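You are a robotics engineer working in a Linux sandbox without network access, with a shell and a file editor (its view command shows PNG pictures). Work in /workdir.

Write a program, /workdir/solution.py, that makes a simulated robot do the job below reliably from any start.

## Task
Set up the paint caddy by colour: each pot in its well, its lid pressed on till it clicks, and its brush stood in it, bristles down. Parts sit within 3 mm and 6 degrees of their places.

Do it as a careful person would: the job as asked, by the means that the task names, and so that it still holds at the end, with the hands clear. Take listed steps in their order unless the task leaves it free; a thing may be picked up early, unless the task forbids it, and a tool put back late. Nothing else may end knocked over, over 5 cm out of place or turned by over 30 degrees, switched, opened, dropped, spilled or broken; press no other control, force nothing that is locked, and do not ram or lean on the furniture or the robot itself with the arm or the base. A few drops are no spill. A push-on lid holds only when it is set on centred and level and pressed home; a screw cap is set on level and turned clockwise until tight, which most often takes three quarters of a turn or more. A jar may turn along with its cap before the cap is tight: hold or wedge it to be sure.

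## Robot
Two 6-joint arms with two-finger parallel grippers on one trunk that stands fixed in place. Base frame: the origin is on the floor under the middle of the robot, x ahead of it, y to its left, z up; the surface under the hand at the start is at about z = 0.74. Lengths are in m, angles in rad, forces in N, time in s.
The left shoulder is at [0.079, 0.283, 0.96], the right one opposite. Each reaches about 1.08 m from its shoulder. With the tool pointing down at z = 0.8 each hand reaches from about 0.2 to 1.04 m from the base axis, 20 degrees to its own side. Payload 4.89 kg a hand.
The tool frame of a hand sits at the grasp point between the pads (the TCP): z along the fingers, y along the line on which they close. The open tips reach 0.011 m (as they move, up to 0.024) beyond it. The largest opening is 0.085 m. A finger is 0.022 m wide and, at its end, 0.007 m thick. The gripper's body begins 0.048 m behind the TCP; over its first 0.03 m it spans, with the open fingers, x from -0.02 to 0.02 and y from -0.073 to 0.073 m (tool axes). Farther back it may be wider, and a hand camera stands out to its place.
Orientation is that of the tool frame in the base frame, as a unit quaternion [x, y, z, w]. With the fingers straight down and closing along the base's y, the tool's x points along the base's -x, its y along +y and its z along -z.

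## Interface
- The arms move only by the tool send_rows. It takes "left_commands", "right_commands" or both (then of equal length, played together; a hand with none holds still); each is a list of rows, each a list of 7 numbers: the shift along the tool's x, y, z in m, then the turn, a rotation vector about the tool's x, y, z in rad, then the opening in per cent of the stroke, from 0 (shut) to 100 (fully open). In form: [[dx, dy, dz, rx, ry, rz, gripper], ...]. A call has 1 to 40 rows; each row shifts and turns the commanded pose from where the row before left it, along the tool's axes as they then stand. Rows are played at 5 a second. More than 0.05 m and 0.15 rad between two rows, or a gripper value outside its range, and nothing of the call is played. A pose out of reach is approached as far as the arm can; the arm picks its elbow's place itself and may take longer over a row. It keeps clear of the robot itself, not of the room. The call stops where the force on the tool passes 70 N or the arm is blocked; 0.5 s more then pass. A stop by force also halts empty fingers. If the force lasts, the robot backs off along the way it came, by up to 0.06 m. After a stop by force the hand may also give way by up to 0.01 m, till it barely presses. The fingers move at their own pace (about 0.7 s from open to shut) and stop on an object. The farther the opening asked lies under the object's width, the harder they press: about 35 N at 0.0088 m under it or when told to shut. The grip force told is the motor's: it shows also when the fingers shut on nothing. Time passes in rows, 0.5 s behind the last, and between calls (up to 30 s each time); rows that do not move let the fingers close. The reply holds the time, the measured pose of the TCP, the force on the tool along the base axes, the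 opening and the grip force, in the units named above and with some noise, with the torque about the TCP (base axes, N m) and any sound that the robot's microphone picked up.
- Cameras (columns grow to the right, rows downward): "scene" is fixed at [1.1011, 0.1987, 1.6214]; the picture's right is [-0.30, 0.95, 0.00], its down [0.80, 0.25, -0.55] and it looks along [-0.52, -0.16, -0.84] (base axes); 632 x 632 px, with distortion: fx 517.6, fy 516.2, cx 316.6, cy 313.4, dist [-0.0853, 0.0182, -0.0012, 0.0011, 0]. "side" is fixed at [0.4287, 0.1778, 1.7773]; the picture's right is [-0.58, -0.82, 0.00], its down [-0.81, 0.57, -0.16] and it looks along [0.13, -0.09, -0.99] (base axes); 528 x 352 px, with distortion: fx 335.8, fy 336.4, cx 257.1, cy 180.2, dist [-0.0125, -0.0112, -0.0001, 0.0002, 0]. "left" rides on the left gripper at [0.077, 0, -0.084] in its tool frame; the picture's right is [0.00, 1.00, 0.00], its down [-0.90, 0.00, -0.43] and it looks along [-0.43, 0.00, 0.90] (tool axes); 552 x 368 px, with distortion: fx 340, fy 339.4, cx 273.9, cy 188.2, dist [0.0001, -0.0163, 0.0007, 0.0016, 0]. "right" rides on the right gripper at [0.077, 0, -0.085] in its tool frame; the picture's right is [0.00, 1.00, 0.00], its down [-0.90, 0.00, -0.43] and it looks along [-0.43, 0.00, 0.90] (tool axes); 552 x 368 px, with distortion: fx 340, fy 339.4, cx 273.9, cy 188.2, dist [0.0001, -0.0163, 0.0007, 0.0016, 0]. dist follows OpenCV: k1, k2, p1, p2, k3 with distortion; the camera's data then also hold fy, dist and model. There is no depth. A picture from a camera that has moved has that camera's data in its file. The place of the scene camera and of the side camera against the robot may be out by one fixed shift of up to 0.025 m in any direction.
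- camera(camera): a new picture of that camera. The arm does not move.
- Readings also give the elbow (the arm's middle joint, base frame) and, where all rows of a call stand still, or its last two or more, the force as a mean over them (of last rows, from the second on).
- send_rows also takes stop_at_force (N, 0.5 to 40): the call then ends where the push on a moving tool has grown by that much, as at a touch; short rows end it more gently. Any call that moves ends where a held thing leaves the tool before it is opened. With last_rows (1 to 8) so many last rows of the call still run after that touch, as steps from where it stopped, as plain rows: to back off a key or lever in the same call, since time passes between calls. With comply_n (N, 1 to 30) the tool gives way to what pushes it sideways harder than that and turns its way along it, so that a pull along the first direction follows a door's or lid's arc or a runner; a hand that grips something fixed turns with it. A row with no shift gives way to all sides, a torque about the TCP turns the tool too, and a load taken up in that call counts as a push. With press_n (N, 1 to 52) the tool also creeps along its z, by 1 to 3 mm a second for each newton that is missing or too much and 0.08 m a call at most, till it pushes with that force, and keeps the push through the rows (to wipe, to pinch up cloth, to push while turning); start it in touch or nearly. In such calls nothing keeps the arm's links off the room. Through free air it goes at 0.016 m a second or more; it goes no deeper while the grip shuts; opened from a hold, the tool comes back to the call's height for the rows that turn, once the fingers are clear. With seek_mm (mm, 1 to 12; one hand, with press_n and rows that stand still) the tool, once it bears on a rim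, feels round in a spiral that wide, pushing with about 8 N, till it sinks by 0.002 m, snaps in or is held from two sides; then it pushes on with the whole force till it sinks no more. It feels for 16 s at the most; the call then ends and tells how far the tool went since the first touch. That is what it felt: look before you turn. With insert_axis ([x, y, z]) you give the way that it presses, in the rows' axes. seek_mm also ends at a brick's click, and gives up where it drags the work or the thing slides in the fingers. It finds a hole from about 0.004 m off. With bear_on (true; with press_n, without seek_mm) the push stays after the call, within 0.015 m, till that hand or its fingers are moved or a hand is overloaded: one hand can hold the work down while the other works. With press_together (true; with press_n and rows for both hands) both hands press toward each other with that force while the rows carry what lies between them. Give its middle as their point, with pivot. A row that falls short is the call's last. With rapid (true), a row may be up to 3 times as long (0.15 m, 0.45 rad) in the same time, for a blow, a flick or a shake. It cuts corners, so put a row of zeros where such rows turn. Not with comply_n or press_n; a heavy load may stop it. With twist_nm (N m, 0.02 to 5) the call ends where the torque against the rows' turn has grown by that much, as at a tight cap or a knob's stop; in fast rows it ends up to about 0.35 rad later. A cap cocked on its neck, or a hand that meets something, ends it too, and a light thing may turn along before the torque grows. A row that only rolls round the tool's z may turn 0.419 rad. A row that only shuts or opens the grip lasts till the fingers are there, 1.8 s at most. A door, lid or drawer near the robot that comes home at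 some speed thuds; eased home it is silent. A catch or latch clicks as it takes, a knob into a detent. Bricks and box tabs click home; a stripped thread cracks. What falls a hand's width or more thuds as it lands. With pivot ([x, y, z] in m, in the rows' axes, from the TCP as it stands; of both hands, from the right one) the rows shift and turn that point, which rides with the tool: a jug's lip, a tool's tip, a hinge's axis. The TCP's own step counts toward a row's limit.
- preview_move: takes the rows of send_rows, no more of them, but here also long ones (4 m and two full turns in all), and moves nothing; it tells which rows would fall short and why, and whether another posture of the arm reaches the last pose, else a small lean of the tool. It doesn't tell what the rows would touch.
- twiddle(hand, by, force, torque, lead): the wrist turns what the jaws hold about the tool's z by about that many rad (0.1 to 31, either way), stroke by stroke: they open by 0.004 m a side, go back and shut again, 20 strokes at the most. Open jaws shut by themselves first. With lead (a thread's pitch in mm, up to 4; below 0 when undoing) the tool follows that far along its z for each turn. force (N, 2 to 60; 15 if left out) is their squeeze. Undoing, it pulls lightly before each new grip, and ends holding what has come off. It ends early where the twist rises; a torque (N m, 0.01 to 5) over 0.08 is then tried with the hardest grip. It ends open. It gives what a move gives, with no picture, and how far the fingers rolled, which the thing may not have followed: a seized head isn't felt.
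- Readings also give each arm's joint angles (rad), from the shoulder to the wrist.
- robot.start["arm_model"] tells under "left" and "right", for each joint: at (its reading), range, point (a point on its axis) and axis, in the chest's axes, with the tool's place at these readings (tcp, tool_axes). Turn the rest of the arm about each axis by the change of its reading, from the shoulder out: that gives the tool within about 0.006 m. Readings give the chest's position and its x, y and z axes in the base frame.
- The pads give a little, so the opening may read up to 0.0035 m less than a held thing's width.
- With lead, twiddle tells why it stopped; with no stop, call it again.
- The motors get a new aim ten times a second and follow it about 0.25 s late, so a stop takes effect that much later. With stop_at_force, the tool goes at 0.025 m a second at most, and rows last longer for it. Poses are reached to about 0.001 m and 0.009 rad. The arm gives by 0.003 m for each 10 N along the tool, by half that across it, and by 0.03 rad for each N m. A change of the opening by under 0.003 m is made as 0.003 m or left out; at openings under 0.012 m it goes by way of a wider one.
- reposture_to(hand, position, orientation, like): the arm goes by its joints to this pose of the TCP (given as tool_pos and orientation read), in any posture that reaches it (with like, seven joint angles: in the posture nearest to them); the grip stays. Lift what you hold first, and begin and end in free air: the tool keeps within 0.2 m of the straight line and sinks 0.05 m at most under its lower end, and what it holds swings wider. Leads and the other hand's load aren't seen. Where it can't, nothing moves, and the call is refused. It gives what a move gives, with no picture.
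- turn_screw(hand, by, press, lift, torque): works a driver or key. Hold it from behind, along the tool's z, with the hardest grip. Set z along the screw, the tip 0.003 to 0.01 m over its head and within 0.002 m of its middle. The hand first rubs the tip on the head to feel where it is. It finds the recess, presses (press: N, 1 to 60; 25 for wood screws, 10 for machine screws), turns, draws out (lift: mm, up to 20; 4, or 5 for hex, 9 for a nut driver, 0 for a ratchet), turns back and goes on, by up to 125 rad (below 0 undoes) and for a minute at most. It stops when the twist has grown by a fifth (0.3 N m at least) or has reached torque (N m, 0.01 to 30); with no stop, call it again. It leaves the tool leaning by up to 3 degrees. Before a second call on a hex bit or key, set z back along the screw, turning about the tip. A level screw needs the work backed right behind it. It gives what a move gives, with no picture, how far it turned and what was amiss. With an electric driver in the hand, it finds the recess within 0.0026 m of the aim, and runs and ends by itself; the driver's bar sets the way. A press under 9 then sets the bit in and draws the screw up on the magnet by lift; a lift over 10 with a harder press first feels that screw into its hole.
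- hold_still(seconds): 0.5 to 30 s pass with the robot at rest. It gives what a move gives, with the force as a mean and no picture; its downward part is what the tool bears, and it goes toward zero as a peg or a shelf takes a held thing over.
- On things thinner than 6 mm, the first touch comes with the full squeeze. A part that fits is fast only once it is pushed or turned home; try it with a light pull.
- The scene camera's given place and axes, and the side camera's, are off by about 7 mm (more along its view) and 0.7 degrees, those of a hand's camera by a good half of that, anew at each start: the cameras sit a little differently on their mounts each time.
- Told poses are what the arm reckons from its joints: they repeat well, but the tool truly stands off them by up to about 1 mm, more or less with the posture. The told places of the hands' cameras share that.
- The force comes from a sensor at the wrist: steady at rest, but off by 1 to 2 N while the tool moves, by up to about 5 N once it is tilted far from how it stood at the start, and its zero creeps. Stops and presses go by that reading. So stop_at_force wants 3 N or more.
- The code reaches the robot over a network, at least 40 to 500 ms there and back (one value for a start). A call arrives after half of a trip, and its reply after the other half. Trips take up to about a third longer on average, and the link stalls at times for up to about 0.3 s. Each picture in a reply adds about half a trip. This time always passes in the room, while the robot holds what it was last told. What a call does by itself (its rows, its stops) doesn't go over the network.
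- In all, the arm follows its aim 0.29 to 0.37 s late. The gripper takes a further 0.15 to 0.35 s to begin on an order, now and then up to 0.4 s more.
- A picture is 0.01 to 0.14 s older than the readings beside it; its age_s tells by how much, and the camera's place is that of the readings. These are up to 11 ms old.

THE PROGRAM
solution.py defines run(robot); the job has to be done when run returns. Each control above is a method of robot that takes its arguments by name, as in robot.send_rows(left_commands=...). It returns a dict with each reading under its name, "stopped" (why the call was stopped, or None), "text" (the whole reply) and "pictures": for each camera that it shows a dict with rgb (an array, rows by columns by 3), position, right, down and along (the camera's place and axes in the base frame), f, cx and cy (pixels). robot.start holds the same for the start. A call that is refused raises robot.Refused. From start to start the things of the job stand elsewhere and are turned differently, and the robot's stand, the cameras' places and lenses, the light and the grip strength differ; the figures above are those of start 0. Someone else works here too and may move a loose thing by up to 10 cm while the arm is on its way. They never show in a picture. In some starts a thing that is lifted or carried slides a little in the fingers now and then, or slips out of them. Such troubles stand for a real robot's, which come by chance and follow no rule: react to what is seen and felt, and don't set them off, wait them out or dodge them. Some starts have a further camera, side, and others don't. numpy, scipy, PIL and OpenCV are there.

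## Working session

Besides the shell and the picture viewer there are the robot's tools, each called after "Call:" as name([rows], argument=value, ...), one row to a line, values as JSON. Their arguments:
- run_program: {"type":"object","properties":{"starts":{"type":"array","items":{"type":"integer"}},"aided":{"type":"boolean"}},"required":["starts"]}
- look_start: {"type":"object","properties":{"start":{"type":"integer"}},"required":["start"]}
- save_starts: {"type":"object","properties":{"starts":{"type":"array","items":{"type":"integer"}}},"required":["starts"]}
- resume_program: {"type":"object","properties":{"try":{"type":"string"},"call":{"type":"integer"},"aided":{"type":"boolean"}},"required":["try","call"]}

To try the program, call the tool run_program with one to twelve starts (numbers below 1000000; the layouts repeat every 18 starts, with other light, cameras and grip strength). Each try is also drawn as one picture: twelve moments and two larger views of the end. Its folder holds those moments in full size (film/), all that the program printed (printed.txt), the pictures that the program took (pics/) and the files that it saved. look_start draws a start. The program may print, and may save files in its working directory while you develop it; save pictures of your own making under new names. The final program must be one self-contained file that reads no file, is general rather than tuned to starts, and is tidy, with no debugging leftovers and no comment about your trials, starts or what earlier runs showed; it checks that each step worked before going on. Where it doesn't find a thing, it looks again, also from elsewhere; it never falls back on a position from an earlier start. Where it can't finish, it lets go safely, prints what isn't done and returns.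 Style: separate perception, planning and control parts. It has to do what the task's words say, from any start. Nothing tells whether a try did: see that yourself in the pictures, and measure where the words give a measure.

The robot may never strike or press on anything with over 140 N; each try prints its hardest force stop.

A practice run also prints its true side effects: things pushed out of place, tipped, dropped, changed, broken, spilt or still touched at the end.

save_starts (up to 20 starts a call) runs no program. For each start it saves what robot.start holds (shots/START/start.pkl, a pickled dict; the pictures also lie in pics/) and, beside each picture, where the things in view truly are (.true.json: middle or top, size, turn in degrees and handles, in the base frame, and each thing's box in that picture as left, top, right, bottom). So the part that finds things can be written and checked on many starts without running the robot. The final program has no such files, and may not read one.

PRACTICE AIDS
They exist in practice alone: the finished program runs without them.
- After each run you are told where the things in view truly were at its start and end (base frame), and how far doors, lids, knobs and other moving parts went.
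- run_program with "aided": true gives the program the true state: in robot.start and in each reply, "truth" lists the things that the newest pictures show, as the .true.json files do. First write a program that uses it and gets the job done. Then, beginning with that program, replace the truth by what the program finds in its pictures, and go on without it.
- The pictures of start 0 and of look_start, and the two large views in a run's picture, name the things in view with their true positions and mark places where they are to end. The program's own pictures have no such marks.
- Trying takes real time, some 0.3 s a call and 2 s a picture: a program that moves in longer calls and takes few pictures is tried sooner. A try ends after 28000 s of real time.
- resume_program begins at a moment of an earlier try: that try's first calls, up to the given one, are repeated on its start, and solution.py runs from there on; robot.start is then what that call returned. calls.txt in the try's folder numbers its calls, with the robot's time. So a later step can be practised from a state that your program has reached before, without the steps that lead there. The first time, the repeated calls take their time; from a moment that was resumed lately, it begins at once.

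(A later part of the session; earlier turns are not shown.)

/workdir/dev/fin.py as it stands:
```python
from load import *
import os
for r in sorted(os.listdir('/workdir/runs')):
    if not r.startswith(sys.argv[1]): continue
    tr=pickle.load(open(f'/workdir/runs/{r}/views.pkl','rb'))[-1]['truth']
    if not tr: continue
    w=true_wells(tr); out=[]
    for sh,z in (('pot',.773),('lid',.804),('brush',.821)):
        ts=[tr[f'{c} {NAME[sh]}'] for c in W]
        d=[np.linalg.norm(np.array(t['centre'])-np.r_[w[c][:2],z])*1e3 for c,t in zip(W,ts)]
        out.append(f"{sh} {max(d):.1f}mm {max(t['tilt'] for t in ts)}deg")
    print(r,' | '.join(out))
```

```bash
cd /workdir; sed -n 1,470p src/b_see.py
```

```text
# =============================================================================================
# Perception
# =============================================================================================

WOOD, PLAIN, HIDDEN = 5, 6, 7
HUES = {"red": (-20, 7), "orange": (7, 25), "yellow": (41, 70), "green": (90, 165),
        "blue": (200, 250)}
PAINT = {"red": (0.96, 0.19, 0.19), "orange": (1.17, 0.42, 0.16), "yellow": (1.2, 0.98, 0.2),
         "green": (0.24, 0.7, 0.28), "blue": (0.22, 0.43, 1.03)}


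def tint(rgb):
    return rgb - np.mean(rgb, axis=-1, keepdims=True)


def nearest_colour(rgb):
    """The paint whose hue is nearest to that of a pixel value, however pale or dark it is."""
    return max(PAINT, key=lambda colour: dot(tint(rgb), unit(tint(PAINT[colour]))))


def finger_corners(tool, width):
    tip, half = tip_depth(width), width / 2
    pad = grid((-0.014, 0.014), (half - 0.003, half + 0.015), (tip - 0.04, tip + 0.004))
    link = grid((-0.02, 0.02), (half - 0.003, half + 0.04), (tip - 0.065, tip - 0.032))
    return [tool.to_base(box * [1, side, 1]) for box in (pad, link) for side in (-1, 1)]


def part_corners(part, margin=0.001):
    rim = (part.shape.radius + margin) * circle(16) @ turn_onto(UP, part.axis).T
    return np.vstack([part.at(-margin) + rim, part.at(part.shape.height + margin) + rim])


def face_points(card):
    shares = grid(np.linspace(-1, 1, 7), np.linspace(-1, 1, 41), [1])
    points = card.centre + shares * card.half_size @ card.axes.T
    return points[points[:, 2] > TABLE_Z + 0.005]


class View:
    """A hand camera's picture, white-balanced and sorted into colours."""

    def __init__(self, picture, tool, width, mount, white=None):
        self.tool, self.width = tool, width
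        self.focal = np.array([picture["f"], picture.get("fy", picture["f"])])
        self.centre = np.array([picture["cx"], picture["cy"]])
        self.distortion = np.array(picture.get("dist", np.zeros(5)), float)
        u, _, vt = np.linalg.svd(np.array([picture[k] for k in ("right", "down", "along")]).T)
        self.told = Pose(np.array(picture["position"], float), u @ vt)
        self.remount(mount)

        rgb = picture["rgb"].astype(np.float32)
        self.white = self._white(rgb, white)
        self.rgb = cv2.GaussianBlur(rgb, (0, 0), 0.6) / self.white
        self.brightness = self.rgb.max(axis=2)
        self.fingers = self._cover(finger_corners(tool, width))
        self.labels = self._labels()

    def remount(self, mount):
        """Correct the told camera pose by a shift and a turn in its own axes."""
        self.eye = self.told.position + self.told.axes @ mount[:3]
        self.axes = self.told.axes @ turn_by(mount[3:])

    @staticmethod
    def _white(rgb, before):
        pixels = rgb[::4, ::4].reshape(-1, 3)
        top = pixels.max(axis=1)
        grey = pixels[(pixels.min(axis=1) > 0.78 * top) & (top > 70)]
        if before is None:
            return np.median(grey if len(grey) else pixels, axis=0)
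        if len(grey) < 0.2 * len(pixels):
            return before
        return before * np.median(grey / before)

    def _labels(self):
        hue, saturation, value = cv2.split(
            cv2.cvtColor(cv2.GaussianBlur(self.rgb, (0, 0), 0.6), cv2.COLOR_RGB2HSV))
        hue = np.where(hue > 300, hue - 360, hue)
        labels = np.where(self.fingers, HIDDEN, PLAIN).astype(np.uint8)
        tinted = (saturation > 0.25) & (saturation * value > 0.06)
        labels[tinted & (hue > 25) & (hue < 45)] = WOOD
        for index, colour in enumerate(COLOURS):
            low, high = HUES[colour]
            least = 0.47 if colour == "yellow" else 0.33
            labels[tinted & (hue > low) & (hue <= high) & (saturation > least)] = index
        return labels

    def _cover(self, bodies):
        """The pixels that some convex bodies cover."""
        mask = np.zeros(self.brightness.shape, np.uint8)
        for corners in bodies:
            cv2.fillConvexPoly(mask, cv2.convexHull(self.project(corners).astype(np.int32)), 1)
        return mask > 0

    def hide(self, part):
        self.labels[self._cover([part_corners(part)])] = HIDDEN

    def ignoring(self, parts, card, colour):
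        """A copy that hides the card, and these parts except where colour lies in front of them."""
        bodies = [part_corners(part, 0.003) for part in parts]
        alike = [body for body, part in zip(bodies, parts)
                 if norm(unit(np.array(PAINT[part.colour])) - unit(np.array(PAINT[colour]))) < 0.2]
        alike += [face_points(card)] if card else []
        hidden = self._cover(alike) | self._cover(bodies) & (self.labels != COLOURS.index(colour))
        view = copy(self)
        view.labels = np.where(hidden, HIDDEN, self.labels)
        return view

    def share_in_sight(self, poses, points, width, held):
        """The share of some points that this camera would see from each of several tool poses.

        held is what the fingers hold, placed as if the tool stood where it did for this picture.
        """
        bodies = finger_corners(self.tool, width) + ([part_corners(held)] if held else [])
        clear = ~self._cover(bodies)
        return self._lookup(clear, self.tool.to_base(poses.to_tool(points)), False).mean(axis=-1)

    def project(self, points):
        local = (points - self.eye) @ self.axes
        flat = np.clip(local[..., :2] / np.maximum(local[..., 2:], 1e-3), -1.5, 1.5)
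        x, y = flat[..., 0], flat[..., 1]
        k1, k2, p1, p2, k3 = self.distortion
        r2 = x * x + y * y
        scale = 1 + r2 * (k1 + r2 * (k2 + r2 * k3))
        bent = np.stack([x * scale + 2 * p1 * x * y + p2 * (r2 + 2 * x * x),
                         y * scale + 2 * p2 * x * y + p1 * (r2 + 2 * y * y)], axis=-1)
        return bent * self.focal + self.centre

    def rays(self, pixels):
        matrix = np.eye(3)
        matrix[[0, 1], [0, 1]], matrix[:2, 2] = self.focal, self.centre
        flat = cv2.undistortPoints(np.asarray(pixels, float).reshape(-1, 1, 2), matrix,
                                   self.distortion).reshape(-1, 2)
        return unit(np.c_[flat, np.ones(len(flat))] @ self.axes.T)

    def onto_height(self, pixels, z):
        rays = self.rays(pixels)
        return self.eye + rays * ((z - self.eye[2]) / np.minimum(rays[:, 2:], -0.05))

    def pixel_size(self, points):
        """Metres for each pixel at these points."""
        return np.maximum((points - self.eye) @ self.axes[:, 2], 1e-3) / self.focal[0]

    def _lookup(self, image, points, outside):
        column, row = np.moveaxis(np.rint(self.project(points)).astype(int), -1, 0)
        height, width = image.shape
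        inside = (column > 0) & (column < width - 1) & (row > 0) & (row < height - 1)
        return np.where(inside, image[row.clip(0, height - 1), column.clip(0, width - 1)], outside)

    def labels_at(self, points):
        return self._lookup(self.labels, points, HIDDEN)

    def fingers_at(self, points):
        return self._lookup(self.fingers, points, False)

    def brightness_at(self, points):
        return self._lookup(self.brightness, points, 0.0)

    def rgb_at(self, points):
        pixels = self.project(points).astype(np.float32)
        return cv2.remap(self.rgb, pixels[..., 0], pixels[..., 1], cv2.INTER_CUBIC,
                         borderMode=cv2.BORDER_REPLICATE)

    def blobs(self, colour, least=60):
        """The pixels (column, row) of each patch of a colour, with its holes filled."""
        mask = (self.labels == COLOURS.index(colour)).astype(np.uint8)
        mask = cv2.morphologyEx(mask, cv2.MORPH_OPEN, np.ones((3, 3), np.uint8))
        borders, _ = cv2.findContours(mask, cv2.RETR_EXTERNAL, cv2.CHAIN_APPROX_SIMPLE)
        patches = [np.argwhere(cv2.drawContours(0 * mask, [border], 0, 1, cv2.FILLED))[:, ::-1]
                   for border in borders]
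        return [pixels for pixels in patches if len(pixels) >= least]


# ---- edges ----------------------------------------------------------------------------------

@dataclass
class Edges:
    """Points where a picture should show an edge, and the way across it, outward."""

    points: np.ndarray
    across: np.ndarray
    valid: np.ndarray


def _edges(eye, points, tangents, outward, valid):
    across = unit(np.cross(points - eye, tangents))
    return Edges(points, across * np.sign(dot(across, outward))[..., None], valid)


def _eye_frame(feet, axes, eye):
    """The eye's height and distance from each axis, and directions round it from the eye's side."""
    height = dot(eye - feet, axes)
    sideways = eye - feet - height[:, None] * axes + 1e-7 * np.cross(axes, [0.3, 0.9, 0.1])
    toward = unit(sideways)
    beside = np.cross(axes, toward)

    def directions(azimuths):
        cos, sin = np.cos(azimuths)[..., None], np.sin(azimuths)[..., None]
        return (cos * toward[:, None] + sin * beside[:, None],
                cos * beside[:, None] - sin * toward[:, None])

    return height[:, None], norm(sideways)[:, None], directions


def _top_glares(shape, height, distance):
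    """Whether the eye sees a flat top at so low an angle that it looks pale."""
    return (height > shape.height) & (height - shape.height < 0.65 * distance) & (not shape.mouths)


def outline_edges(shape, feet, axes, eye, count):
    """The silhouette of a shape in each of several poses."""
    height, distance, directions = _eye_frame(feet, axes, eye)
    foot, axis = feet[:, None], axes[:, None]
    corners = np.array(shape.profile)
    slopes = unit(np.diff(corners, axis=0))
    normals = np.vstack([(0, -1), slopes[:, ::-1] * (1, -1), (0, 1)])
    pieces = []

    for (r, h), below, above in zip(corners, normals[:-1], normals[1:]):
        steps = max(8, int(count * np.sqrt(r / 0.025)))
        azimuths = (np.arange(steps)[None] + 0.5) * 2 * np.pi / steps
        radial, tangent = directions(azimuths)
        facing = [n[0] * (distance * np.cos(azimuths) - r) + n[1] * (height - h) > 0
                  for n in (below, above)]
        outward = (below + above)[0] * radial + (below + above)[1] * axis
        unclear = _top_glares(shape, height, distance) & (h == shape.height)
        pieces.append((foot + r * radial + h * axis, tangent, outward,
                       (facing[0] != facing[1]) & ~unclear))

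    for start, end, slope, n in zip(corners[:-1], corners[1:], slopes, normals[1:-1]):
        steps = int(norm(end - start) * count / 0.2)
        if steps:
            r, h = (start + np.outer((np.arange(steps) + 0.5) / steps, end - start)).T
            cosine = (n[0] * r - n[1] * (height - h)) / (n[0] * distance)
            for side in (-1, 1):
                radial, _ = directions(side * np.arccos(np.clip(cosine, -1, 1)))
                pieces.append((foot + r[:, None] * radial + h[:, None] * axis,
                               slope[0] * radial + slope[1] * axis,
                               n[0] * radial + n[1] * axis, np.abs(cosine) < 1))
    return _edges(eye, *(np.concatenate(column, axis=1) for column in zip(*pieces)))


def mouth_edges(shape, feet, axes, eye, count):
    """The rims of a shape's dark openings in each of several poses."""
    height, distance, directions = _eye_frame(feet, axes, eye)
    azimuths = (np.arange(count)[None] + 0.5) * 2 * np.pi / count
    radial, tangent = directions(azimuths)
    pieces = []
    for r, h, n in shape.mouths:
        facing = n[0] * (distance * np.cos(azimuths) - r) + n[1] * (height - h)
        pieces.append((feet[:, None] + r * radial + h * axes[:, None], tangent, radial,
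                       facing > 0.05 * np.hypot(height, distance)))
    return _edges(eye, *(np.concatenate(column, axis=1) for column in zip(*pieces)))


def seam_edges(shape, feet, axes, eye, count):
    """The rims at both ends of a shape's coloured part, as far as they face the eye."""
    height, distance, directions = _eye_frame(feet, axes, eye)
    azimuths = np.linspace(-np.pi, np.pi, count // 2, endpoint=False)[None]
    radial, tangent = directions(azimuths)
    near = (np.abs(azimuths) < 1.0) & (distance > 2 * shape.radius)
    open_top = height - shape.height > 0.25 * distance
    pieces = [(feet[:, None] + r * radial + h * axes[:, None], tangent, radial, valid)
              for (r, h), valid in ((shape.profile[0], near), (shape.profile[-1], near | open_top))]
    return _edges(eye, *(np.concatenate(column, axis=1) for column in zip(*pieces)))


def ring_edges(centre, eye, radius=RING_RADIUS, count=48):
    radial = circle(count)[None]
    return _edges(eye, centre + radius * radial, np.cross(UP, radial), radial,
                  np.ones((1, count), bool))


def trace(view, edges, colour, reach, kind):
    """Seek the real edge up to reach pixels across each expected one.

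    At an "outline" the colour ends, at a "ring" it gives way to wood, at a "mouth" it goes from
    dark to light, and at a "seam" it changes in any way.
    Gives the points and directions where one was found, how many metres outward it lies,
    and how many points were in view.
    """
    points, across = edges.points[edges.valid], edges.across[edges.valid]
    if not len(points):
        return points, across, np.zeros(0), 0
    step, gap = 0.5, 4
    offsets = np.arange(-reach - gap * step, reach + (gap + 0.5) * step, step)
    size = view.pixel_size(points)
    lines = points[:, None] + (offsets * size[:, None])[..., None] * across[:, None]
    rgb, labels = view.rgb_at(lines), view.labels_at(lines)
    change = rgb[:, gap + 2:2 - gap] - rgb[:, gap - 2:-gap - 2]
    inner, outer = labels[:, :-2 * gap], labels[:, 2 * gap:]
    index = COLOURS.index(colour)
    favour = 1.0
    unhidden = (inner != HIDDEN) & (outer != HIDDEN)
    if kind == "mouth":
        strength, allowed = change.sum(axis=2) / np.sqrt(3), unhidden
        favour = np.where(labels[:, 2 * gap + 2:] == index, 6.0, 1.0)
    elif kind == "seam":
        strength, allowed = norm(change), unhidden
    elif kind == "ring":
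        strength, allowed = norm(change), (inner == index) & (outer == WOOD)
    else:
        off_colour = norm(unit(rgb) - unit(np.array(PAINT[colour])))
        fades = off_colour[:, 2 * gap:] - off_colour[:, :-2 * gap] > 0.06
        strength = norm(change)
        allowed = fades & unhidden & (outer != index)

    before, here, after = strength[:, :-2], strength[:, 1:-1], strength[:, 2:]
    peaks = (here >= before) & (here > after) & (here > 0.045) & allowed[:, 1:-1]
    nearness = favour / (1 + (offsets[gap + 1:-gap - 1] / reach) ** 2)
    best = np.arange(len(points)), np.argmax(peaks * here * nearness, axis=1)
    between = 0.5 * (before - after)[best] / np.minimum((before - 2 * here + after)[best], -1e-9)
    distance = (offsets[gap + 1 + best[1]] + step * between) * size
    middle = len(offsets) // 2
    in_view = np.all(labels[:, middle - gap:middle + gap + 1] != HIDDEN, axis=1)
    if kind == "outline":
        in_view &= ~view.fingers_at(lines[:, middle + gap])
    found = peaks[best] & in_view
    return points[found], across[found], distance[found], int(in_view.sum())


def robust_step(jacobian, misfit, spread, so_far, tolerance):
    """Least-squares step that ignores outliers; misfits are in pixels, spread is the prior's."""
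    step, weights = np.zeros(len(spread)), np.ones(len(misfit))
    prior = 0.3 / np.asarray(spread) ** 2
    for _ in range(8):
        weighted = jacobian.T * weights
        step = np.linalg.solve(weighted @ jacobian + np.diag(prior),
                               weighted @ misfit - prior * so_far)
        weights = 1 / (1 + ((misfit - jacobian @ step) / tolerance) ** 2) ** 2
    return step, misfit - jacobian @ step


# ---- pots, lids and brushes -----------------------------------------------------------------

FARTHEST_SHIFT = 0.14

# How freely a fit may shift a part along three axes and turn it about them.
STANDING = (0.01, 0.01, 0.0003, 1e-6, 1e-6, 1e-6)
RACKED = (0.01, 0.01, 0.0003, 0.02, 0.02, 1e-6)
SLIDING = (0.003, 0.003, 0.01, 0.003, 1e-6, 1e-6)
IN_GRIP = (0.003, 0.003, 0.01, 0.003, 0.2, 1e-6)
RESTING = (0.004, 0.004, 0.0005, 0.02, 0.02, 0.05)
ANY_POSE = (0.01, 0.01, 0.01, 0.2, 0.2, 0.2)


@dataclass
class Sighting:
    """A fitted part, and the shares of its edges that the pictures confirm or should have shown."""

    part: Part
    outline: float
    mouth: float
    mouth_missing: float

    @property
    def score(self):
        return self.outline + self.mouth


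def fit_part(views, part, spread, axes=np.eye(3), reaches=(6, 4, 2.5, 2.5)):
    """Move a part onto its edges; spread says how freely it shifts and turns about the axes."""
    kinds = [("outline", outline_edges, 1.0),
             ("mouth", mouth_edges, 1.5) if part.shape.mouths else ("seam", seam_edges, 1.0)]
    so_far = np.zeros(6)
    for reach in reaches:
        pivot = part.at(part.shape.grip_height)
        rows, misfits, origins, in_view = [], [], [], dict.fromkeys(("outline", "mouth", "seam"), 0)
        for view in views:
            for kind, expected, weight in kinds:
                edges = expected(part.shape, part.foot[None], part.axis[None], view.eye, 48)
                points, across, distance, count = trace(view, edges, part.colour, reach, kind)
                scale = weight / view.pixel_size(points)
                rows.append(np.c_[across @ axes, np.cross(points - pivot, across) @ axes]
                            * scale[:, None])
                misfits.append(distance * scale)
                origins += [kind] * len(points)
                in_view[kind] += count
        step, left = robust_step(np.vstack(rows), np.concatenate(misfits), spread, so_far,
                                 0.4 * reach)
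        so_far += step
        turn = turn_by(axes @ step[3:])
        part = replace(part, foot=pivot + axes @ step[:3] + turn @ (part.foot - pivot),
                       axis=turn @ part.axis)
    tolerance = max(1.5, 0.0007 / views[0].pixel_size(part.middle))
    confirmed = np.array(origins, str)[np.abs(left) < tolerance]
    outline, mouth = (np.sum(confirmed == kind) for kind in ("outline", "mouth"))
    mouth_due = max(in_view["mouth"], 30)
    return Sighting(part, outline / max(in_view["outline"], 30), mouth / mouth_due,
                    (in_view["mouth"] - mouth) / mouth_due)


def likeness(view, shape, colour, feet, axes, slack=0.0025, mouths=True):
    """How well the picture agrees with each of several poses of a part, up to 1."""
    index = COLOURS.index(colour)

    def agreement(edges, agrees):
        margin = np.maximum(slack, 2.2 * view.pixel_size(edges.points))[..., None] * edges.across
        inner, outer = edges.points - margin, edges.points + margin
        seen = edges.valid & (view.labels_at(inner) != HIDDEN) & (view.labels_at(outer) != HIDDEN)
        return (np.sum(seen * agrees(inner, outer), axis=1)
                / np.maximum(seen.sum(axis=1), 0.6 * edges.valid.sum(axis=1) + 1))

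    def colour_ends(inner, outer):
        return (view.labels_at(inner) == index) * 1.0 - (view.labels_at(outer) == index)

    def darker_inside(inner, outer):
        inside = view.brightness_at(inner)
        return (view.brightness_at(outer) > 1.25 * inside) & (inside < 0.7 * max(PAINT[colour]))

    score = agreement(outline_edges(shape, feet, axes, view.eye, 14), colour_ends)
    if mouths and shape.mouths:
        mouth = agreement(mouth_edges(shape, feet, axes, view.eye, 16), darker_inside)
        score += (mouth - score) * (0.6 if shape is POT else 0.35)
    return score


def mouth_darkness(view, part):
    """Brightness of a part's opening, as a share of that of its colour in full light."""
    radius, height, _ = part.shape.mouths[0]
    spots = part.at(height) + 0.5 * radius * circle(8) @ turn_onto(UP, part.axis).T
    return np.median(view.brightness_at(spots)) / max(PAINT[part.colour])


def rim_colour(view, part):
    """The paint that the face round a part's opening shows."""
    rim = (part.shape.profile[-1][0] - 0.001) * circle(16) @ turn_onto(UP, part.axis).T
    return nearest_colour(np.median(view.rgb_at(part.at(part.shape.height) + rim[None])[0], axis=0))


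def convincing(view, sighting, stacked=False):
    """Whether the picture really shows the part; stacked, its outline merges with its own colour."""
    part = sighting.part
    if not stacked and sighting.outline < {POT: 0.25, LID: 0.75, BRUSH: 0.7}[part.shape]:
        return False
    return part.shape is BRUSH or (sighting.mouth > 0.72 and mouth_darkness(view, part) < 0.5
                                   and rim_colour(view, part) == part.colour)


def find_upright(view, shape, colour, z, near=None, stacked=False):
    """Sightings of an upright part with its foot at height z, the best first."""
    sighted_at = z + (shape.mouths[0][1] if shape.mouths else shape.grip_height)
    cell, spread = (0.002, RACKED) if shape is BRUSH else (0.003, STANDING)
    vague = stacked or shape is BRUSH
    starts = []
    for pixels in view.blobs(colour):
        places = view.onto_height(pixels[::max(1, len(pixels) // 3000)], sighted_at)[:, :2]
        if near is not None:
            places = places[norm(places - near[:2]) < FARTHEST_SHIFT]
        places = np.unique(np.rint(places / cell), axis=0) * cell
        if not 12 < len(places) < 5000:
            continue
        feet = np.c_[places, np.full(len(places), z)]
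        score = likeness(view, shape, colour, feet, np.tile(UP, (len(feet), 1)))
        for _ in range(3 if vague else 1):
            if score.max() > (0.3 if vague else 0.6):
                starts.append(feet[score.argmax()])
                score[norm(feet - starts[-1]) < 0.005] = 0
    if near is not None and shape is BRUSH:
        starts.append(near)
    sightings = [fit_part([view], Part(shape, colour, foot), spread) for foot in starts]
    return sorted((sighting for sighting in sightings if convincing(view, sighting, stacked)),
                  key=lambda sighting: -sighting.score)


def shows_handle(views, brush):
    """Whether a standing brush's handle shows in its colour, and ends where it should."""
    def coloured(views, low, high):
        points = brush.at(np.linspace(low, high, 8)[:, None, None]) + 0.004 * circle(6)
        labels = np.array([view.labels_at(points) for view in views])
```

```bash
cd /workdir; sed -n 471,924p src/b_see.py
```

```text
        return np.sum(labels == COLOURS.index(brush.colour)) / max(np.sum(labels != HIDDEN), 24)

    without = [view.ignoring([brush], None, brush.colour) for view in views]
    return coloured(views, 0.09, 0.135) > 0.65 and coloured(without, 0.148, 0.158) < 0.4


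def find_resting(view, expected):
    """A part as it shows from close by, if it still rests where it was; else None."""
    sighting = fit_part([view], expected, RESTING, reaches=(12, 8, 4, 2.5))
    part = sighting.part
    if part.shape is BRUSH:
        part = replace(part, foot=part.at(dot(expected.middle - part.middle, part.axis)))
    return part if sighting.score > 0.4 and part.matches(expected, 0.007, 0.15) else None


def poses_in_grip(view, expected, options):
    """Feet and axes of a held part after some shifts (across, sideways and down) and pivots."""
    shape, closing = expected.shape, view.tool.axes[:, 1]
    axes = turn_by(options[:, 3:] * closing) @ expected.axis
    shifts = options[:, :3] @ [np.cross(closing, expected.axis), closing, -expected.axis]
    return expected.at(shape.grip_height) + shifts - shape.grip_height * axes, axes


def handle_end(view, brush):
    """The line of sight to where a held brush's handle ends, or None.

    There its colour first gets weaker: beyond, the shiny ferrule may mirror the same colour.
    """
    start, closing = brush.at(0.095), view.tool.axes[:, 1]
    onward = unit(np.cross(start - view.eye, closing))
    onward *= np.sign(dot(onward, -brush.axis))
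    line = start + np.arange(400)[:, None] * 0.5 * view.pixel_size(start) * onward
    rgb = np.median(view.rgb_at(line[:, None] + np.outer(np.linspace(-1, 1, 5), 0.0012 * closing)), axis=1)
    strength = dot(tint(rgb), unit(tint(PAINT[brush.colour])))
    falls = strength[8:-16] < 0.8 * strength[:-24]
    first = falls.argmax()
    if not falls[first] or nearest_colour(rgb[first]) != brush.colour:
        return None
    steepest = np.argmax(strength[first:first + 12] - strength[first + 4:first + 16])
    return unit(line[first + 2 + steepest] - view.eye)


def sharpness(view, edges):
    """For each pose, the share of its edges at which the picture changes abruptly."""
    pixel = view.pixel_size(edges.points)[..., None] * edges.across
    samples = [view.rgb_at(edges.points + count * pixel) for count in (-4.5, -1.5, 1.5, 4.5)]
    inner, middle, outer = norm(np.diff(samples, axis=0))
    sharp = np.clip((middle - (inner + outer) / 2) / 0.06, 0, 1)
    return np.sum(sharp * edges.valid, axis=1) / np.maximum(edges.valid.sum(axis=1), 10)


def find_held_brush(view, expected):
    """A held brush as the two ends of its handle show it, or None."""
    sight = handle_end(view, expected)
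    if sight is None or seen_end_on(expected, view.tool):
        return None
    options = grid((-0.005, 0, 0.005), np.arange(-0.003, 0.0031, 0.0006),
                   np.arange(-0.016, 0.0301, 0.0005), np.arange(-0.6, 0.601, 0.01))
    feet, axes = poses_in_grip(view, expected, options)
    radius, height = BRUSH.profile[0]
    ends = feet + height * axes + radius * unit(np.cross(axes, np.cross(view.eye - feet, axes)))
    fitting = np.abs(dot(ends - view.eye, np.cross(sight, view.tool.axes[:, 1]))) < 0.0004
    if not fitting.any():
        return None
    feet, axes = feet[fitting], axes[fitting]
    score = sharpness(view, seam_edges(BRUSH, feet, axes, view.eye, 48))
    best = np.argmax(score - norm(options[fitting] * (25, 30, 8, 0.3)))
    brush = replace(expected, foot=feet[best], axis=axes[best])
    return fit_part([view], brush, IN_GRIP, view.tool.axes, (3, 2.5)).part if score[best] > 0.6 else None


def find_held(view, expected):
    """The part between the pads, which may have slid or pivoted there, or None."""
    shape, tool = expected.shape, view.tool
    if shape is BRUSH:
        return find_held_brush(view, expected)
    options = grid(np.arange(-0.012, 0.013, 0.002), [0], np.arange(-0.012, 0.025, 0.002),
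                   np.arange(-0.6, 0.61, 0.1))
    feet, axes = poses_in_grip(view, expected, options)
    score = likeness(view, shape, expected.colour, feet, axes)
    best = np.argmax(score - norm(options * (6, 0, 3, 0.15)))
    kept, moved = (fit_part([view], start, IN_GRIP, tool.axes, (8, 6, 4, 4, 2.5, 2.5))
                   for start in (expected, replace(expected, foot=feet[best], axis=axes[best])))
    free = moved if moved.score > kept.score + 0.05 else kept
    if angle_between(free.part.axis, expected.axis) < (0.045 if shape is POT else 0.07):
        foot = free.part.at(shape.grip_height) - shape.grip_height * expected.axis
        free = fit_part([view], replace(expected, foot=foot), SLIDING, tool.axes, (2.5, 2.5))
    return free.part if free.score > 0.9 else None


# ---- parts that have fallen -----------------------------------------------------------------

def colour_clouds(views, colour, places):
    """Clumps of those places that the views agree on showing in a colour, the clearest first."""
    votes = np.zeros(len(places))
    for view in views:
        labels = view.labels_at(places)
        votes += np.where(labels == COLOURS.index(colour), 1.0, -1.5 * (labels != HIDDEN))
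    places, votes = places[votes >= 2], votes[votes >= 2]
    clouds = []
    while len(places) and len(clouds) < 3:
        best = places[votes == votes.max()]
        near = norm(places - best[np.argmin(norm(best - np.median(best, axis=0)))]) < 0.075
        cloud = places[near & (votes >= 0.5 * votes.max())]
        if len(cloud) >= 10:
            clouds.append(cloud)
        places, votes = places[~near], votes[~near]
    return clouds


def guess_pose(views, shape, colour, cloud, freedom, mouths, count=600):
    """The likeliest pose of a part that fills a cloud of places, its axis kept to some base axes."""
    random = np.random.default_rng(0)
    heart_height = 0.1 if shape is BRUSH else shape.height / 2
    hearts = cloud.mean(axis=0) + random.normal(0, 0.004, (count, 3))
    hearts[:, 2] = random.uniform(cloud[:, 2].min(), cloud[:, 2].mean() + 0.005, count)
    axes = unit(random.normal(size=(count, 3)))
    if shape is BRUSH:
        along = np.linalg.svd(cloud - cloud.mean(axis=0), full_matrices=False)[2][0]
        axes = unit(0.3 * axes + np.sign(axes[:, :1]) * along)
    for slack in shape.radius * np.array([0.4, 0.3, 0.25, 0.2, 0.15, 0.1, 0.1]):
        axes = unit(axes * freedom)
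        feet = hearts - heart_height * axes
        score = sum(likeness(view, shape, colour, feet, axes, max(slack, 0.0025), mouths)
                    for view in views)
        best = np.argsort(-score)[:count // 15]
        part = Part(shape, colour, feet[best[0]], axes[best[0]])
        parents = random.choice(best, count)
        hearts = hearts[parents] + random.normal(0, 0.3 * max(slack, 0.004), (count, 3))
        axes = axes[parents] + random.normal(0, 12 * slack, (count, 3))
    return part


def guess_poses(views, shape, colour, cloud):
    """Poses that a part in a cloud of places may have: standing, lying or leaning, either way round."""
    searches = [((0, 0, 1), False), ((1, 1, 0), False), ((1, 1, 1), False), ((1, 1, 1), True)]
    parts = [guess_pose(views, shape, colour, cloud, *search) for search in searches]
    low, high = shape.profile[0][1], shape.profile[-1][1]
    return parts + [replace(part, foot=part.at(low + high), axis=-part.axis) for part in parts]


def doubt(views, sighting):
    """How much speaks against a sighting: rims that don't show, or a pot's mouth that isn't dark."""
    part = sighting.part
    brightness = [mouth_darkness(view, part) for view in views if part.shape is POT
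                  and dot(unit(view.eye - part.at(POT.height)), part.axis) > 0.12]
    return sighting.mouth_missing + np.interp(np.mean(brightness or 0), (0.4, 0.7), (0, 1))


def locate(views, guesses):
    """The sighting that the views bear out best, starting from some guessed poses, or None."""
    sightings = [fit_part(views, guess, ANY_POSE, reaches=(8, 6, 4, 2.5, 2.5)) for guess in guesses]
    best = max(sightings, key=lambda sighting: sighting.score - doubt(views, sighting))
    return best if best.outline > 0.4 + 0.6 * max(best.mouth_missing - 0.2, 0) else None


# ---- the caddy ------------------------------------------------------------------------------

def ring_maps(view, z, cell=0.003):
    """For each colour, how much each place at height z looks like the middle of its ring."""
    xs, ys = np.arange(0.3, 1.15, cell), np.arange(-0.6, 0.6, cell)
    places = grid(xs, ys, [z]).reshape(len(xs), len(ys), 3)
    labels = view.labels_at(places)
    offsets = np.arange(-15, 16) * cell
    radius = np.hypot(*np.meshgrid(offsets, offsets))

    def share(label, low, high):
        band = ((radius > low) & (radius < high)).astype(np.float32)
        return cv2.filter2D((labels == label).astype(np.float32), -1, band / band.sum())

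    wood = share(WOOD, RING_RADIUS + 0.002, RING_RADIUS + 0.008)
    return places, {colour: wood * share(index, RING_RADIUS - 0.007, RING_RADIUS - 0.001)
                    for index, colour in enumerate(COLOURS)}


def find_wells(views, z):
    """The middle of each colour's ring, where one shows clearly."""
    wells, best = {}, dict.fromkeys(COLOURS, 0.5)
    for view in views:
        places, maps = ring_maps(view, z)
        for colour, scores in maps.items():
            if scores.max() > best[colour]:
                best[colour] = scores.max()
                wells[colour] = places.reshape(-1, 3)[scores.argmax()]
    return wells


def fit_ring(view, centre, colour):
    """The exact middle of a ring that lies near centre, or None."""
    for reach in (8, 4, 2.5):
        points, across, distance, _ = trace(view, ring_edges(centre, view.eye), colour, reach, "ring")
        size = view.pixel_size(points)
        step, left = robust_step(across[:, :2] / size[:, None], distance / size, (0.01, 0.01),
                                 np.zeros(2), 0.4 * reach)
        centre = centre + np.r_[step, 0]
    return centre if np.sum(np.abs(left) < 1.5) > 28 else None


def move_rigidly(wells, seen):
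    """All wells moved along with the ones that were seen, or None if those disagree."""
    old, new = (np.array([source[colour] for colour in seen]) for source in (wells, seen))
    a, b = level(old - old.mean(axis=0)), level(new - new.mean(axis=0))
    turn = turn_by(np.arctan2(np.cross(a, b)[:, 2].sum(), dot(a, b).sum() + 1e-9) * UP)
    if norm(a @ turn.T - b).max() > 0.004:
        return None
    shift = level(new.mean(axis=0) - turn @ old.mean(axis=0))
    return {colour: turn @ well + shift for colour, well in wells.items()}


def calibrate(views, wells):
    """Fit a hand camera's mount and the wells together to the rings, seen from several sides.

    Gives the mount, the wells, and for each view the share of the rings' edges that it confirms.
    """
    spread = np.r_[[0.008] * 3, [0.008] * 3, 0.005, [0.02] * 10, 0.0003]
    values = np.zeros(len(spread))
    for reach in (14, 10, 6, 4, 2.5, 2.5):
        rows, misfits, origins, in_view = [], [], [], np.zeros(len(views))
        for number, view in enumerate(views):
            view.remount(values[:6])
            for index, colour in enumerate(COLOURS):
                own = slice(7 + 2 * index, 9 + 2 * index)
                centre = wells[colour] + np.r_[values[own], values[6]]
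                edges = ring_edges(centre, view.eye, RING_RADIUS + values[-1])
                points, across, distance, count = trace(view, edges, colour, reach, "ring")
                row = np.zeros((len(points), len(spread)))
                row[:, :3] = -across @ view.axes
                row[:, 3:6] = -np.cross(points - view.eye, across) @ view.axes
                row[:, 6], row[:, own] = across[:, 2], across[:, :2]
                row[:, -1] = dot(across, points - centre) / RING_RADIUS
                size = view.pixel_size(points)
                rows.append(row / size[:, None])
                misfits.append(distance / size)
                origins += [number] * len(points)
                in_view[number] += count
        step, left = robust_step(np.vstack(rows), np.concatenate(misfits), spread, values,
                                 0.4 * reach)
        values += step
    confirmed = np.bincount(np.array(origins, int)[np.abs(left) < 1], minlength=len(views))
    fitted = {colour: wells[colour] + np.r_[values[7 + 2 * index:9 + 2 * index], values[6]]
              for index, colour in enumerate(COLOURS)}
    return values[:6], fitted, confirmed / np.maximum(in_view, 60)


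# ---- the instruction card -------------------------------------------------------------------

def triangulate_marks(first, second):
    """Places of the distinct marks that two pictures share."""
    sift = cv2.SIFT_create(contrastThreshold=0.02)
    features = [sift.detectAndCompute((view.rgb.mean(axis=2) * 170).clip(0, 255).astype(np.uint8),
                                      (view.labels != HIDDEN).astype(np.uint8))
                for view in (first, second)]
    (marks_a, codes_a), (marks_b, codes_b) = features
    if min(len(marks_a), len(marks_b)) < 2:
        return np.zeros((0, 3))
    pairs = [best for best, other in cv2.BFMatcher().knnMatch(codes_a, codes_b, k=2)
             if best.distance < 0.8 * other.distance]
    if not pairs:
        return np.zeros((0, 3))
    a = first.rays([marks_a[pair.queryIdx].pt for pair in pairs])
    b = second.rays([marks_b[pair.trainIdx].pt for pair in pairs])
    base, normal = second.eye - first.eye, np.cross(a, b)
    range_a = dot(np.cross(base, b), normal) / (dot(normal, normal) + 1e-12)
    meet = (np.abs(dot(base, unit(normal))) < 0.003) & (range_a > 0.12) & (range_a < 1.0)
    return (first.eye + a * range_a[:, None])[meet]


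def find_card(marks):
    """A box whose face is the largest steep one that looks toward the robot, or None."""
    marks = marks[(marks[:, 2] > TABLE_Z + 0.02) & (np.abs(marks[:, 1]) < 0.65) & (marks[:, 0] < 1.4)]
    if len(marks) < 12:
        return None
    a, b, c = marks[np.random.default_rng(0).integers(len(marks), size=(3, 2000))]
    normals = unit(np.cross(b - a, c - a))
    normals *= -np.sign(normals[:, :1])
    on_face = np.abs(marks @ normals.T - dot(a, normals)) < 0.007
    steep = (normals[:, 0] < -0.6) & (normals[:, 2] > -0.1)
    face = marks[on_face[:, np.argmax(on_face.sum(axis=0) * steep)]]
    if len(face) < 12:
        return None
    normal = np.linalg.svd(face - face.mean(axis=0), full_matrices=False)[2][2]
    normal *= -np.sign(normal[0])
    across = unit(np.cross(UP, normal))
    axes = np.column_stack([across, np.cross(normal, across), normal])
    low, high = np.percentile(face @ axes, (1, 99), axis=0)
    front = face.mean(axis=0) @ normal + 0.003
    low, high = np.r_[low[:2] - (0.025, 0.1), front - 0.2], np.r_[high[:2] + (0.025, 0.1), front]
    return Solid(axes @ (low + high) / 2, axes, tuple((high - low) / 2))


# ---- what stands where ----------------------------------------------------------------------

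def rest_height(shape):
    return TABLE_Z + RACK_FLOOR * (shape is BRUSH)


class Scene:
    """What is known of the things on the table.

    A part is loose (upright on the table or in the rack), astray (in any other pose), placed,
    or none of these: then it is held, or its whereabouts are unknown.
    """

    def __init__(self):
        self.loose, self.astray, self.placed = {}, {}, set()
        self.wells, self.clicked = {}, set()
        self.rack = self.card = None
        self.front = 0.6    # the table reaches at least this near to the robot

    @property
    def caddy(self):
        return block_round(np.array(list(self.wells.values())), CADDY_HALF_SIZE, CADDY_HEIGHT)

    def goal(self, shape, colour):
        return Part(shape, colour, level(self.wells[colour]) + (TABLE_Z + shape.seat) * UP)

    def top_shape(self, colour):
        """The uppermost part that is in place in a well, or None."""
        return next((shape for shape in STACK[::-1] if (shape, colour) in self.placed), None)

    def fixtures(self):
        caddy = self.caddy if len(self.wells) == len(COLOURS) else None
        return [solid for solid in (caddy, self.rack, self.card) if solid]

    def parts(self, without=None):
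        parts = [*self.loose.values(), *self.astray.values(), *(self.goal(*k) for k in self.placed)]
        return [part for part in parts if part.key != without]

    def solids(self, without=None):
        return [part.solid for part in self.parts(without)] + self.fixtures()

    def knows(self, key):
        return any(part.key == key for part in self.parts())

    def forget(self, key):
        self.loose.pop(key, None)
        self.astray.pop(key, None)
        self.placed.discard(key)

    def note(self, part):
        """File a part by the pose in which it was seen. A lid counts as placed only by its click."""
        standing = Part(*part.key, level(part.middle) + rest_height(part.shape) * UP)
        self.forget(part.key)
        fast = part.shape is not LID or part.colour in self.clicked
        if fast and part.matches(self.goal(*part.key), 0.004, 0.1):
            self.placed.add(part.key)
        elif part.matches(standing, 0.003, 0.1):
            self.loose[part.key] = standing
        else:
            self.astray[part.key] = part

    def note_click(self, lid):
        self.clicked.add(lid.colour)
        self.note(lid)

    def isolate(self, views, key):
        """The views with the card, the rings and all other known parts hidden."""
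        known = self.parts(key) + [Part(RING, colour, well) for colour, well in self.wells.items()]
        return [view.ignoring(known, self.card, key[1]) for view in views]

    def unexplained(self, views, key, places):
        """Clumps of the places that show in a part's colour though nothing known is there."""
        for solid in self.fixtures():
            places = places[solid.distance(places) > 0]
        return colour_clouds(self.isolate(views, key), key[1], places)

    def find_roughly(self, views, key):
        """Places where a part may be, in whatever pose."""
        places = grid(np.arange(0.3, 1.15, 0.006), np.arange(-0.7, 0.7, 0.006),
                      TABLE_Z + np.arange(0.005, 0.12, 0.006))
        return [cloud.mean(axis=0) for cloud in self.unexplained(views, key, places)]

    def find_exactly(self, views, key, near):
        """The pose of a part that several close views show near a place, or None."""
        goal = self.goal(*key)
        if norm(level(goal.foot - near)) < 0.06 and self.shows_placed(views, goal):
            return goal
        span = np.arange(-0.1, 0.1, 0.003)
        places = grid(near[0] + span, near[1] + span, TABLE_Z + np.arange(0.002, 0.15, 0.003))
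        isolated = self.isolate(views, key)
        for cloud in self.unexplained(views, key, places):
            if norm(level(cloud.mean(axis=0) - near)) < 0.06:
                sighting = locate(isolated, guess_poses(isolated, *key, cloud))
                if sighting:
                    return sighting.part
        return None

    def find_loose(self, views, shape, colour, near=None):
        """A part that stands on the table or in the rack, where most views agree on it, or None."""
        z = rest_height(shape)
        taken = [solid for solid in self.fixtures() if shape is not BRUSH or solid is not self.rack]
        found = [sighting for view in views for sighting in find_upright(view, shape, colour, z, near)
                 if all(solid.distance(sighting.part.at(0.01)) > 0 for solid in taken)]
        if not found:
            return None
        feet = np.array([level(sighting.part.at(shape.grip_height)) + z * UP for sighting in found])
        weights = np.array([sighting.score ** 4 for sighting in found])
        support = (norm(feet[:, None] - feet) < 0.02) * weights
        group = support[np.argmax(support.sum(axis=1))]
        return Part(shape, colour, group @ feet / group.sum())

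    def note_loose(self, views, keys, anywhere=False):
        """Update these loose parts; gives the keys of the ones that were seen."""
        seen = set()
        for key in keys:
            near = None if anywhere or key not in self.loose else self.loose[key].foot
            part = self.find_loose(views, *key, near)
            if part:
                self.loose[key] = part
                seen.add(key)
        racked = [self.loose[key].foot for key in seen if key[0] is BRUSH]
        if len(racked) == len(COLOURS):
            self.rack = block_round(np.array(racked), RACK_HALF_SIZE, RACK_HEIGHT)
        return seen

    def note_layout(self, views):
        """Find the caddy, the loose parts, the rack and the card in a survey."""
        self.wells.update(find_wells(views, TABLE_Z + CADDY_HEIGHT))
        self.note_loose(views, [key for key in ALL_KEYS if key[0] is BRUSH])
        if self.card is None:
            marks = np.vstack([triangulate_marks(*pair) for pair in zip(views, views[1:])])
            for solid in self.solids():
                marks = marks[solid.distance(marks) > 0.015]
            self.card = find_card(marks)
        self.note_loose(views, ALL_KEYS, anywhere=True)
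        self.front = min([part.foot[0] for part in self.parts()], default=self.front)

    def shows_placed(self, views, goal):
        """Whether the views show a part standing at its goal."""
        if goal.shape is BRUSH:
            return shows_handle(self.isolate(views, goal.key), goal)
        spread, shift = (STANDING, 0.005) if len(views) == 1 else (ANY_POSE, 0.007)
        sighting = fit_part(views, goal, spread, reaches=(8, 8, 6, 4, 2.5, 2.5))
        return sighting.part.matches(goal, shift, 0.1) and sighting.mouth > 0.55

    def note_caddy(self, view):
        """Follow the caddy by its empty rings, pots and lids; gives the middles that were seen."""
        rings = find_wells([view], TABLE_Z + CADDY_HEIGHT)
        seen = {}
        for colour, well in self.wells.items():
            shape = self.top_shape(colour)
            if shape is None and colour in rings:
                seen[colour] = fit_ring(view, rings[colour], colour)
            elif shape in (POT, LID):
                found = find_upright(view, shape, colour, TABLE_Z + shape.seat, well, stacked=True)
                seen[colour] = found[0].part.foot if found else None
        seen = {colour: middle for colour, middle in seen.items() if middle is not None}
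        subsets = [seen] + [{c: seen[c] for c in seen if c != odd} for odd in seen if len(seen) > 2]
        for subset in filter(None, subsets):
            moved = move_rigidly(self.wells, subset)
            if moved:
                self.wells = moved
                return subset
        return {}
```

```bash
cd /workdir/dev; sed -i "s/^W=.*/W={'red':(-.088,.0372),'yellow':(0,.0372),'blue':(.088,.0372),'orange':(-.044,-.0378),'green':(.044,-.0378)}/" load.py; python off.py 018 019; python fin.py 019; cat hooks.py; ls ../runs | tail -30
```

```text
pot0 120 mean [-0.12  0.07] sd [0.56 0.6 ] rms r 0.84 max [1.58 1.7  1.81 1.89]
pot1 120 mean [0.71 0.03] sd [0.59 0.69] rms r 1.15 max [1.89 2.03 2.06 2.16]
pot2 118 mean [ 0.33 -0.27] sd [0.72 0.74] rms r 1.11 max [2.   2.03 2.03 2.35]
brush-lid 118 mean [-0.16 -0.12] sd [0.83 0.75] rms r 1.13 max [2.2  2.37 2.83 3.17]
brush 118 mean [ 0.17 -0.5 ] sd [1.1  1.15] rms r 1.68 max [3.12 3.23 3.48 3.51]
caddyframe 120 mean [ 0.01 -0.04] sd [0.73 0.82] rms r 1.1 max [2.   2.   2.03 2.34]
[[-0.19  0.15]
 [ 0.15 -0.09]
 [ 0.09  0.02]
 [-0.17  0.04]
 [ 0.16 -0.32]]
019_start48 pot 1.3mm 0deg | lid 1.3mm 0deg | brush 2.6mm 1deg
019_start49 pot 1.0mm 0deg | lid 1.6mm 0deg | brush 2.0mm 0deg
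019_start50 pot 1.5mm 0deg | lid 1.5mm 0deg | brush 2.9mm 0deg
019_start51 pot 1.5mm 0deg | lid 1.5mm 0deg | brush 2.5mm 0deg
019_start52 pot 1.6mm 0deg | lid 1.6mm 0deg | brush 2.2mm 0deg
019_start53 pot 1.4mm 0deg | lid 1.4mm 0deg | brush 1.3mm 0deg
019_start54 pot 1.3mm 0deg | lid 1.3mm 0deg | brush 2.3mm 0deg
019_start55 pot 1.3mm 0deg | lid 1.3mm 0deg | brush 2.2mm 0deg
019_start56 pot 1.1mm 0deg | lid 1.1mm 0deg | brush 1.8mm 0deg
019_start57 pot 1.2mm 0deg | lid 1.2mm 0deg | brush 2.0mm 0deg
019_start58 pot 2.3mm 0deg | lid 2.3mm 0deg | brush 1.5mm 0deg
019_start59 pot 2.0mm 0deg | lid 2.0mm 0deg | brush 3.0mm 0deg


# ---------------- DEV HOOKS ----------------
import pickle as _pk, traceback as _tb, time as _tm
_CUT=10; _SEED=1; _DROP={}
_LOG=[]; _TXT=[]; _TRUTH={}
def _say(*a): _TXT.append(' '.join(str(x) for x in a))
def _mm(v): return np.round(np.asarray(v)*1e3,1).tolist()
_NAME={'pot':'paint pot','lid':'funnel lid','brush':'chubby brush'}
def _err(p):
    t=_TRUTH.get(f'{p.colour} {_NAME[p.shape.name]}')
    return '' if t is None else f"err {_mm(p.middle-t['centre'])} true_tilt {t['tilt']}"
class _R:
    def __init__(s,r): s.r=r; s.start=r.start; s.Refused=r.Refused; s.n=0; s.t=0
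    def send_rows(s,**k):
        r=s.r.send_rows(**k); s.n+=1; s.t=r['time']
        h='left' if 'left_commands' in k else 'right'; rows=np.array(k[h+'_commands'])
        heard=[l for l in r['text'].splitlines() if l.startswith('heard')]
        _say(f"  #{s.n} t{r['time']:.0f} {h[0]} n{len(rows)} d{_mm(np.linalg.norm(rows[:,:3].sum(0)))} g{rows[-1,6]:.0f}",{a:b for a,b in k.items() if 'commands' not in a} or '', 'pos',r[h+'_tool_pos'],'F',r[h+'_ft_force'],'w',r[h+'_width'],r[h+'_grasp_force'],*heard,(r['stopped'] or '').replace('the force on the tool changed by as much as was asked','FORCE').split(';')[0])
        for t in r.get('truth') or []: _TRUTH[t['name']]=t
        return r
    def camera(s,**k):
        r=s.r.camera(**k); s.n+=1; _say(f"  #{s.n} cam",k['camera'],*[l for l in r['text'].splitlines() if l.startswith('heard')])
        for t in r.get('truth') or []: _TRUTH[t['name']]=t
        return r
    def __getattr__(s,n): return getattr(s.r,n)
def _wrap(cls,name,after=None,before=True):
    f=getattr(cls,name)
    def g(self,*a,**k):
        if before: _say(name,*[str(x) if isinstance(x,Part) else (x[1]+' '+x[0].name if isinstance(x,tuple) and x and isinstance(x[0],Shape) else getattr(x,'side','')) for x in a])
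        out=f(self,*a,**k)
        if after: after(self,out,*a)
        return out
    setattr(cls,name,g)
def _looked(h,v): _LOG.append(dict(n=h.robot.n,side=h.side,pose=(h.pose.position,np.array(h.pose.axes)),width=h.width,mount=h.mount,white=v.white,truth=dict(_TRUTH),held=h.held and (h.held.shape.name,h.held.colour,h.held.foot,h.held.axis)))
_wrap(Hand,'look',_looked,False)
_wrap(Hand,'look_at_held',lambda h,v:_say('   held in tool',_mm(h.pose.to_tool(h.held.at(h.held.shape.grip_height)[None])[0]),'tilt',round(float(np.degrees(h.held.tilt)),1),_err(h.held)),False)
def _surveyed(j,out,*a):
    c=j.scene.card; _say('   loose',len(j.scene.loose),'wells',len(j.scene.wells),'card',c and (c.centre.round(3).tolist(),c.axes[:,2].round(2).tolist(),np.round(c.half_size,3).tolist()))
_wrap(Job,'survey',lambda j,o:_say('   endsurvey'))
_wrap(Job,'begin',_surveyed)
_wrap(Job,'calibrate',lambda j,o,h:_say('   mount',_mm(h.mount),'ring z',round(j.scene.wells['red'][2],4)))
def _hovered(j,o,key):
    h,g=o; _say('   grip',h.side,'lean',round(float(np.degrees(np.arccos(min(1,-g.axes[2,2]))))),'roll',round(float(h.arm.posture(g)[1]),2),'gap',_mm(h.arm.clearance(g,hand_spheres(h.width),j.scene.solids(key))),_err(j.scene.loose[key]))
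_wrap(Job,'hover',_hovered)
def _aimed(j,g,h):
    s=j.scene.top_shape(g.colour); _say('   goal',g.foot.round(4).tolist(),_err(Part(s,g.colour,level(g.foot)+(TABLE_Z+s.seat)*UP)) if s else '')
_wrap(Job,'aim',_aimed)
_wrap(Job,'line_up',lambda j,o,h,g:_say('   lined up: foot-goal',_mm(h.held.foot-g.foot),'tilt',round(float(np.degrees(h.held.tilt)),1)),False)
def _tr(k):
    t=_TRUTH.get(f'{k[1]} {_NAME[k[0].name]}'); return t and (t['centre'],'tilt',t['tilt'],'yaw',t.get('yaw'))
_wrap(Job,'look_round',lambda j,o,*a:_say('   looked',a[0].round(3).tolist(),len(o)),False)
def _plan(j,o,part,plan):
    if plan is plan_retrieval:
        h,g,put,rest=o; _say('   retrieval',h.side,'lean',round(float(np.degrees(angle_between(g.axes[:,2],-UP)))),'slant',round(float(np.degrees(slant(g,part)))),'then',rest and (rest.middle.round(3).tolist(),round(float(np.degrees(rest.tilt)))))
_wrap(Job,'choose_hand',_plan,False)
for _n in ('install','insert','click_on','confirm','find_caddy','search','retrieve','set_down','put_back','inspect'): _wrap(Job,_n)
_wrap(Scene,'note',lambda s,o,p:_say('   noted',p,p.middle.round(3),p.axis.round(2),'astray' if p.key in s.astray else 'loose' if p.key in s.loose else 'placed',_err(p)),False)
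_wrap(Scene,'find_roughly',lambda s,o,v,k:_say('   rough',[q.round(3).tolist() for q in o],'truth',_tr(k)),False)
_fp=fit_part; _LAST=[]
def fit_part(*a,**k):
    s=_fp(*a,**k); _LAST[:]=[s]+_LAST[:3]; return s
def _sg(s): return f'o{s.outline:.2f} m{s.mouth:.2f} x{s.mouth_missing:.2f} tilt {np.degrees(s.part.tilt):.1f} {_err(s.part)}'
_wrap(Scene,'shows_placed',lambda s,o,v,g:_say('   placed?',g,o,len(v),*([_err(g)] if g.shape is BRUSH else [_sg(_LAST[0]),'off',_mm(_LAST[0].part.middle-g.middle)])),False)
_wrap(Scene,'find_exactly',lambda s,o,*a:_say('   exactly',o,'truth',_tr(a[1])),False)
_wrap(Job,'grasp',lambda j,o,h,p,g:_say('   grasped',_sg(_LAST[0])[:26],'slant',round(float(np.degrees(slant(g,p))))),False)
_print=print
_N={'setbacks':0}
class _Cut(BaseException): pass
def print(*a):
    _say('PRINT',*a); _print(*a)
    if 'Setback' in a[0] and 'slipped' not in a[0]:
        _N['setbacks']+=1
        if _N['setbacks']>_CUT: raise _Cut()
_rng=np.random.default_rng(_SEED); _DROPPED=set()
_aim=Job.aim
def _aim_drop(j,h):
    key=h.held.key
    if key not in _DROPPED and _rng.random()<_DROP.get(key[0].name,0):
        _DROPPED.add(key); tr=h.travel
        def travel(goal,solids):
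            del h.travel
            cs=[h.pose]+plan_route(h.arm,h.pose,goal,h.width,h.held,solids)
            ls=np.cumsum([0]+[norm(a.position-b.position) for a,b in zip(cs,cs[1:])]); at=_rng.uniform(0.05,1)*ls[-1]
            for i in range(1,len(cs)):
                if ls[i]<at:
                    if not h.is_at(cs[i],.002,.015): h.move(cs[i])
                    continue
                p=h.arm.sweep(h.pose,cs[i],0.03); n=len(p.position)-1
                k=int((at-ls[i-1])/(ls[i]-ls[i-1])*n)
                inv=np.swapaxes(p.axes[:-1],1,2); st=np.c_[(inv@np.diff(p.position,axis=0)[...,None])[...,0],vector_of(inv@p.axes[1:])][:min(k+4,40)]
                op=opening_for(h.held,h.pose.axes)
                rows=[[*map(float,s),0 if m<k else 100*op/FULL_OPENING] for m,s in enumerate(st)]
                h._read(h.robot.send_rows(**{h.side+'_commands':rows})); part,h.held=h.held,None; h.opening=op
                _say('   DROPPED',part,'near',part.foot.round(3))
                raise Lost(part,'has slipped (practice drop)')
        h.travel=travel
    _DROPPED.add(key)
    return _aim(j,h)
Job.aim=_aim_drop
_run=run
def run(robot):
    global _rng
    _rng=np.random.default_rng([_SEED,int(1e4*abs(robot.start['left_tool_pos'][0]))])
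    r=_R(robot); t0=_tm.process_time()
    try: _run(r)
    except _Cut: _print('cut off')
    except BaseException:
        _say(_tb.format_exc()); _print(_tb.format_exc()[-600:])
    _print('calls',r.n,'robot time',r.t,'cpu',round(_tm.process_time()-t0))
    open('trace.txt','w').write('\n'.join(_TXT)+'\n'); _pk.dump(_LOG,open('views.pkl','wb'))
016_start3
016_start8
017_start3
017_start5
017_start6
017_start8
018_start36
018_start37
018_start38
018_start39
018_start40
018_start41
018_start42
018_start43
018_start44
018_start45
018_start46
018_start47
019_start48
019_start49
019_start50
019_start51
019_start52
019_start53
019_start54
019_start55
019_start56
019_start57
019_start58
019_start59
```

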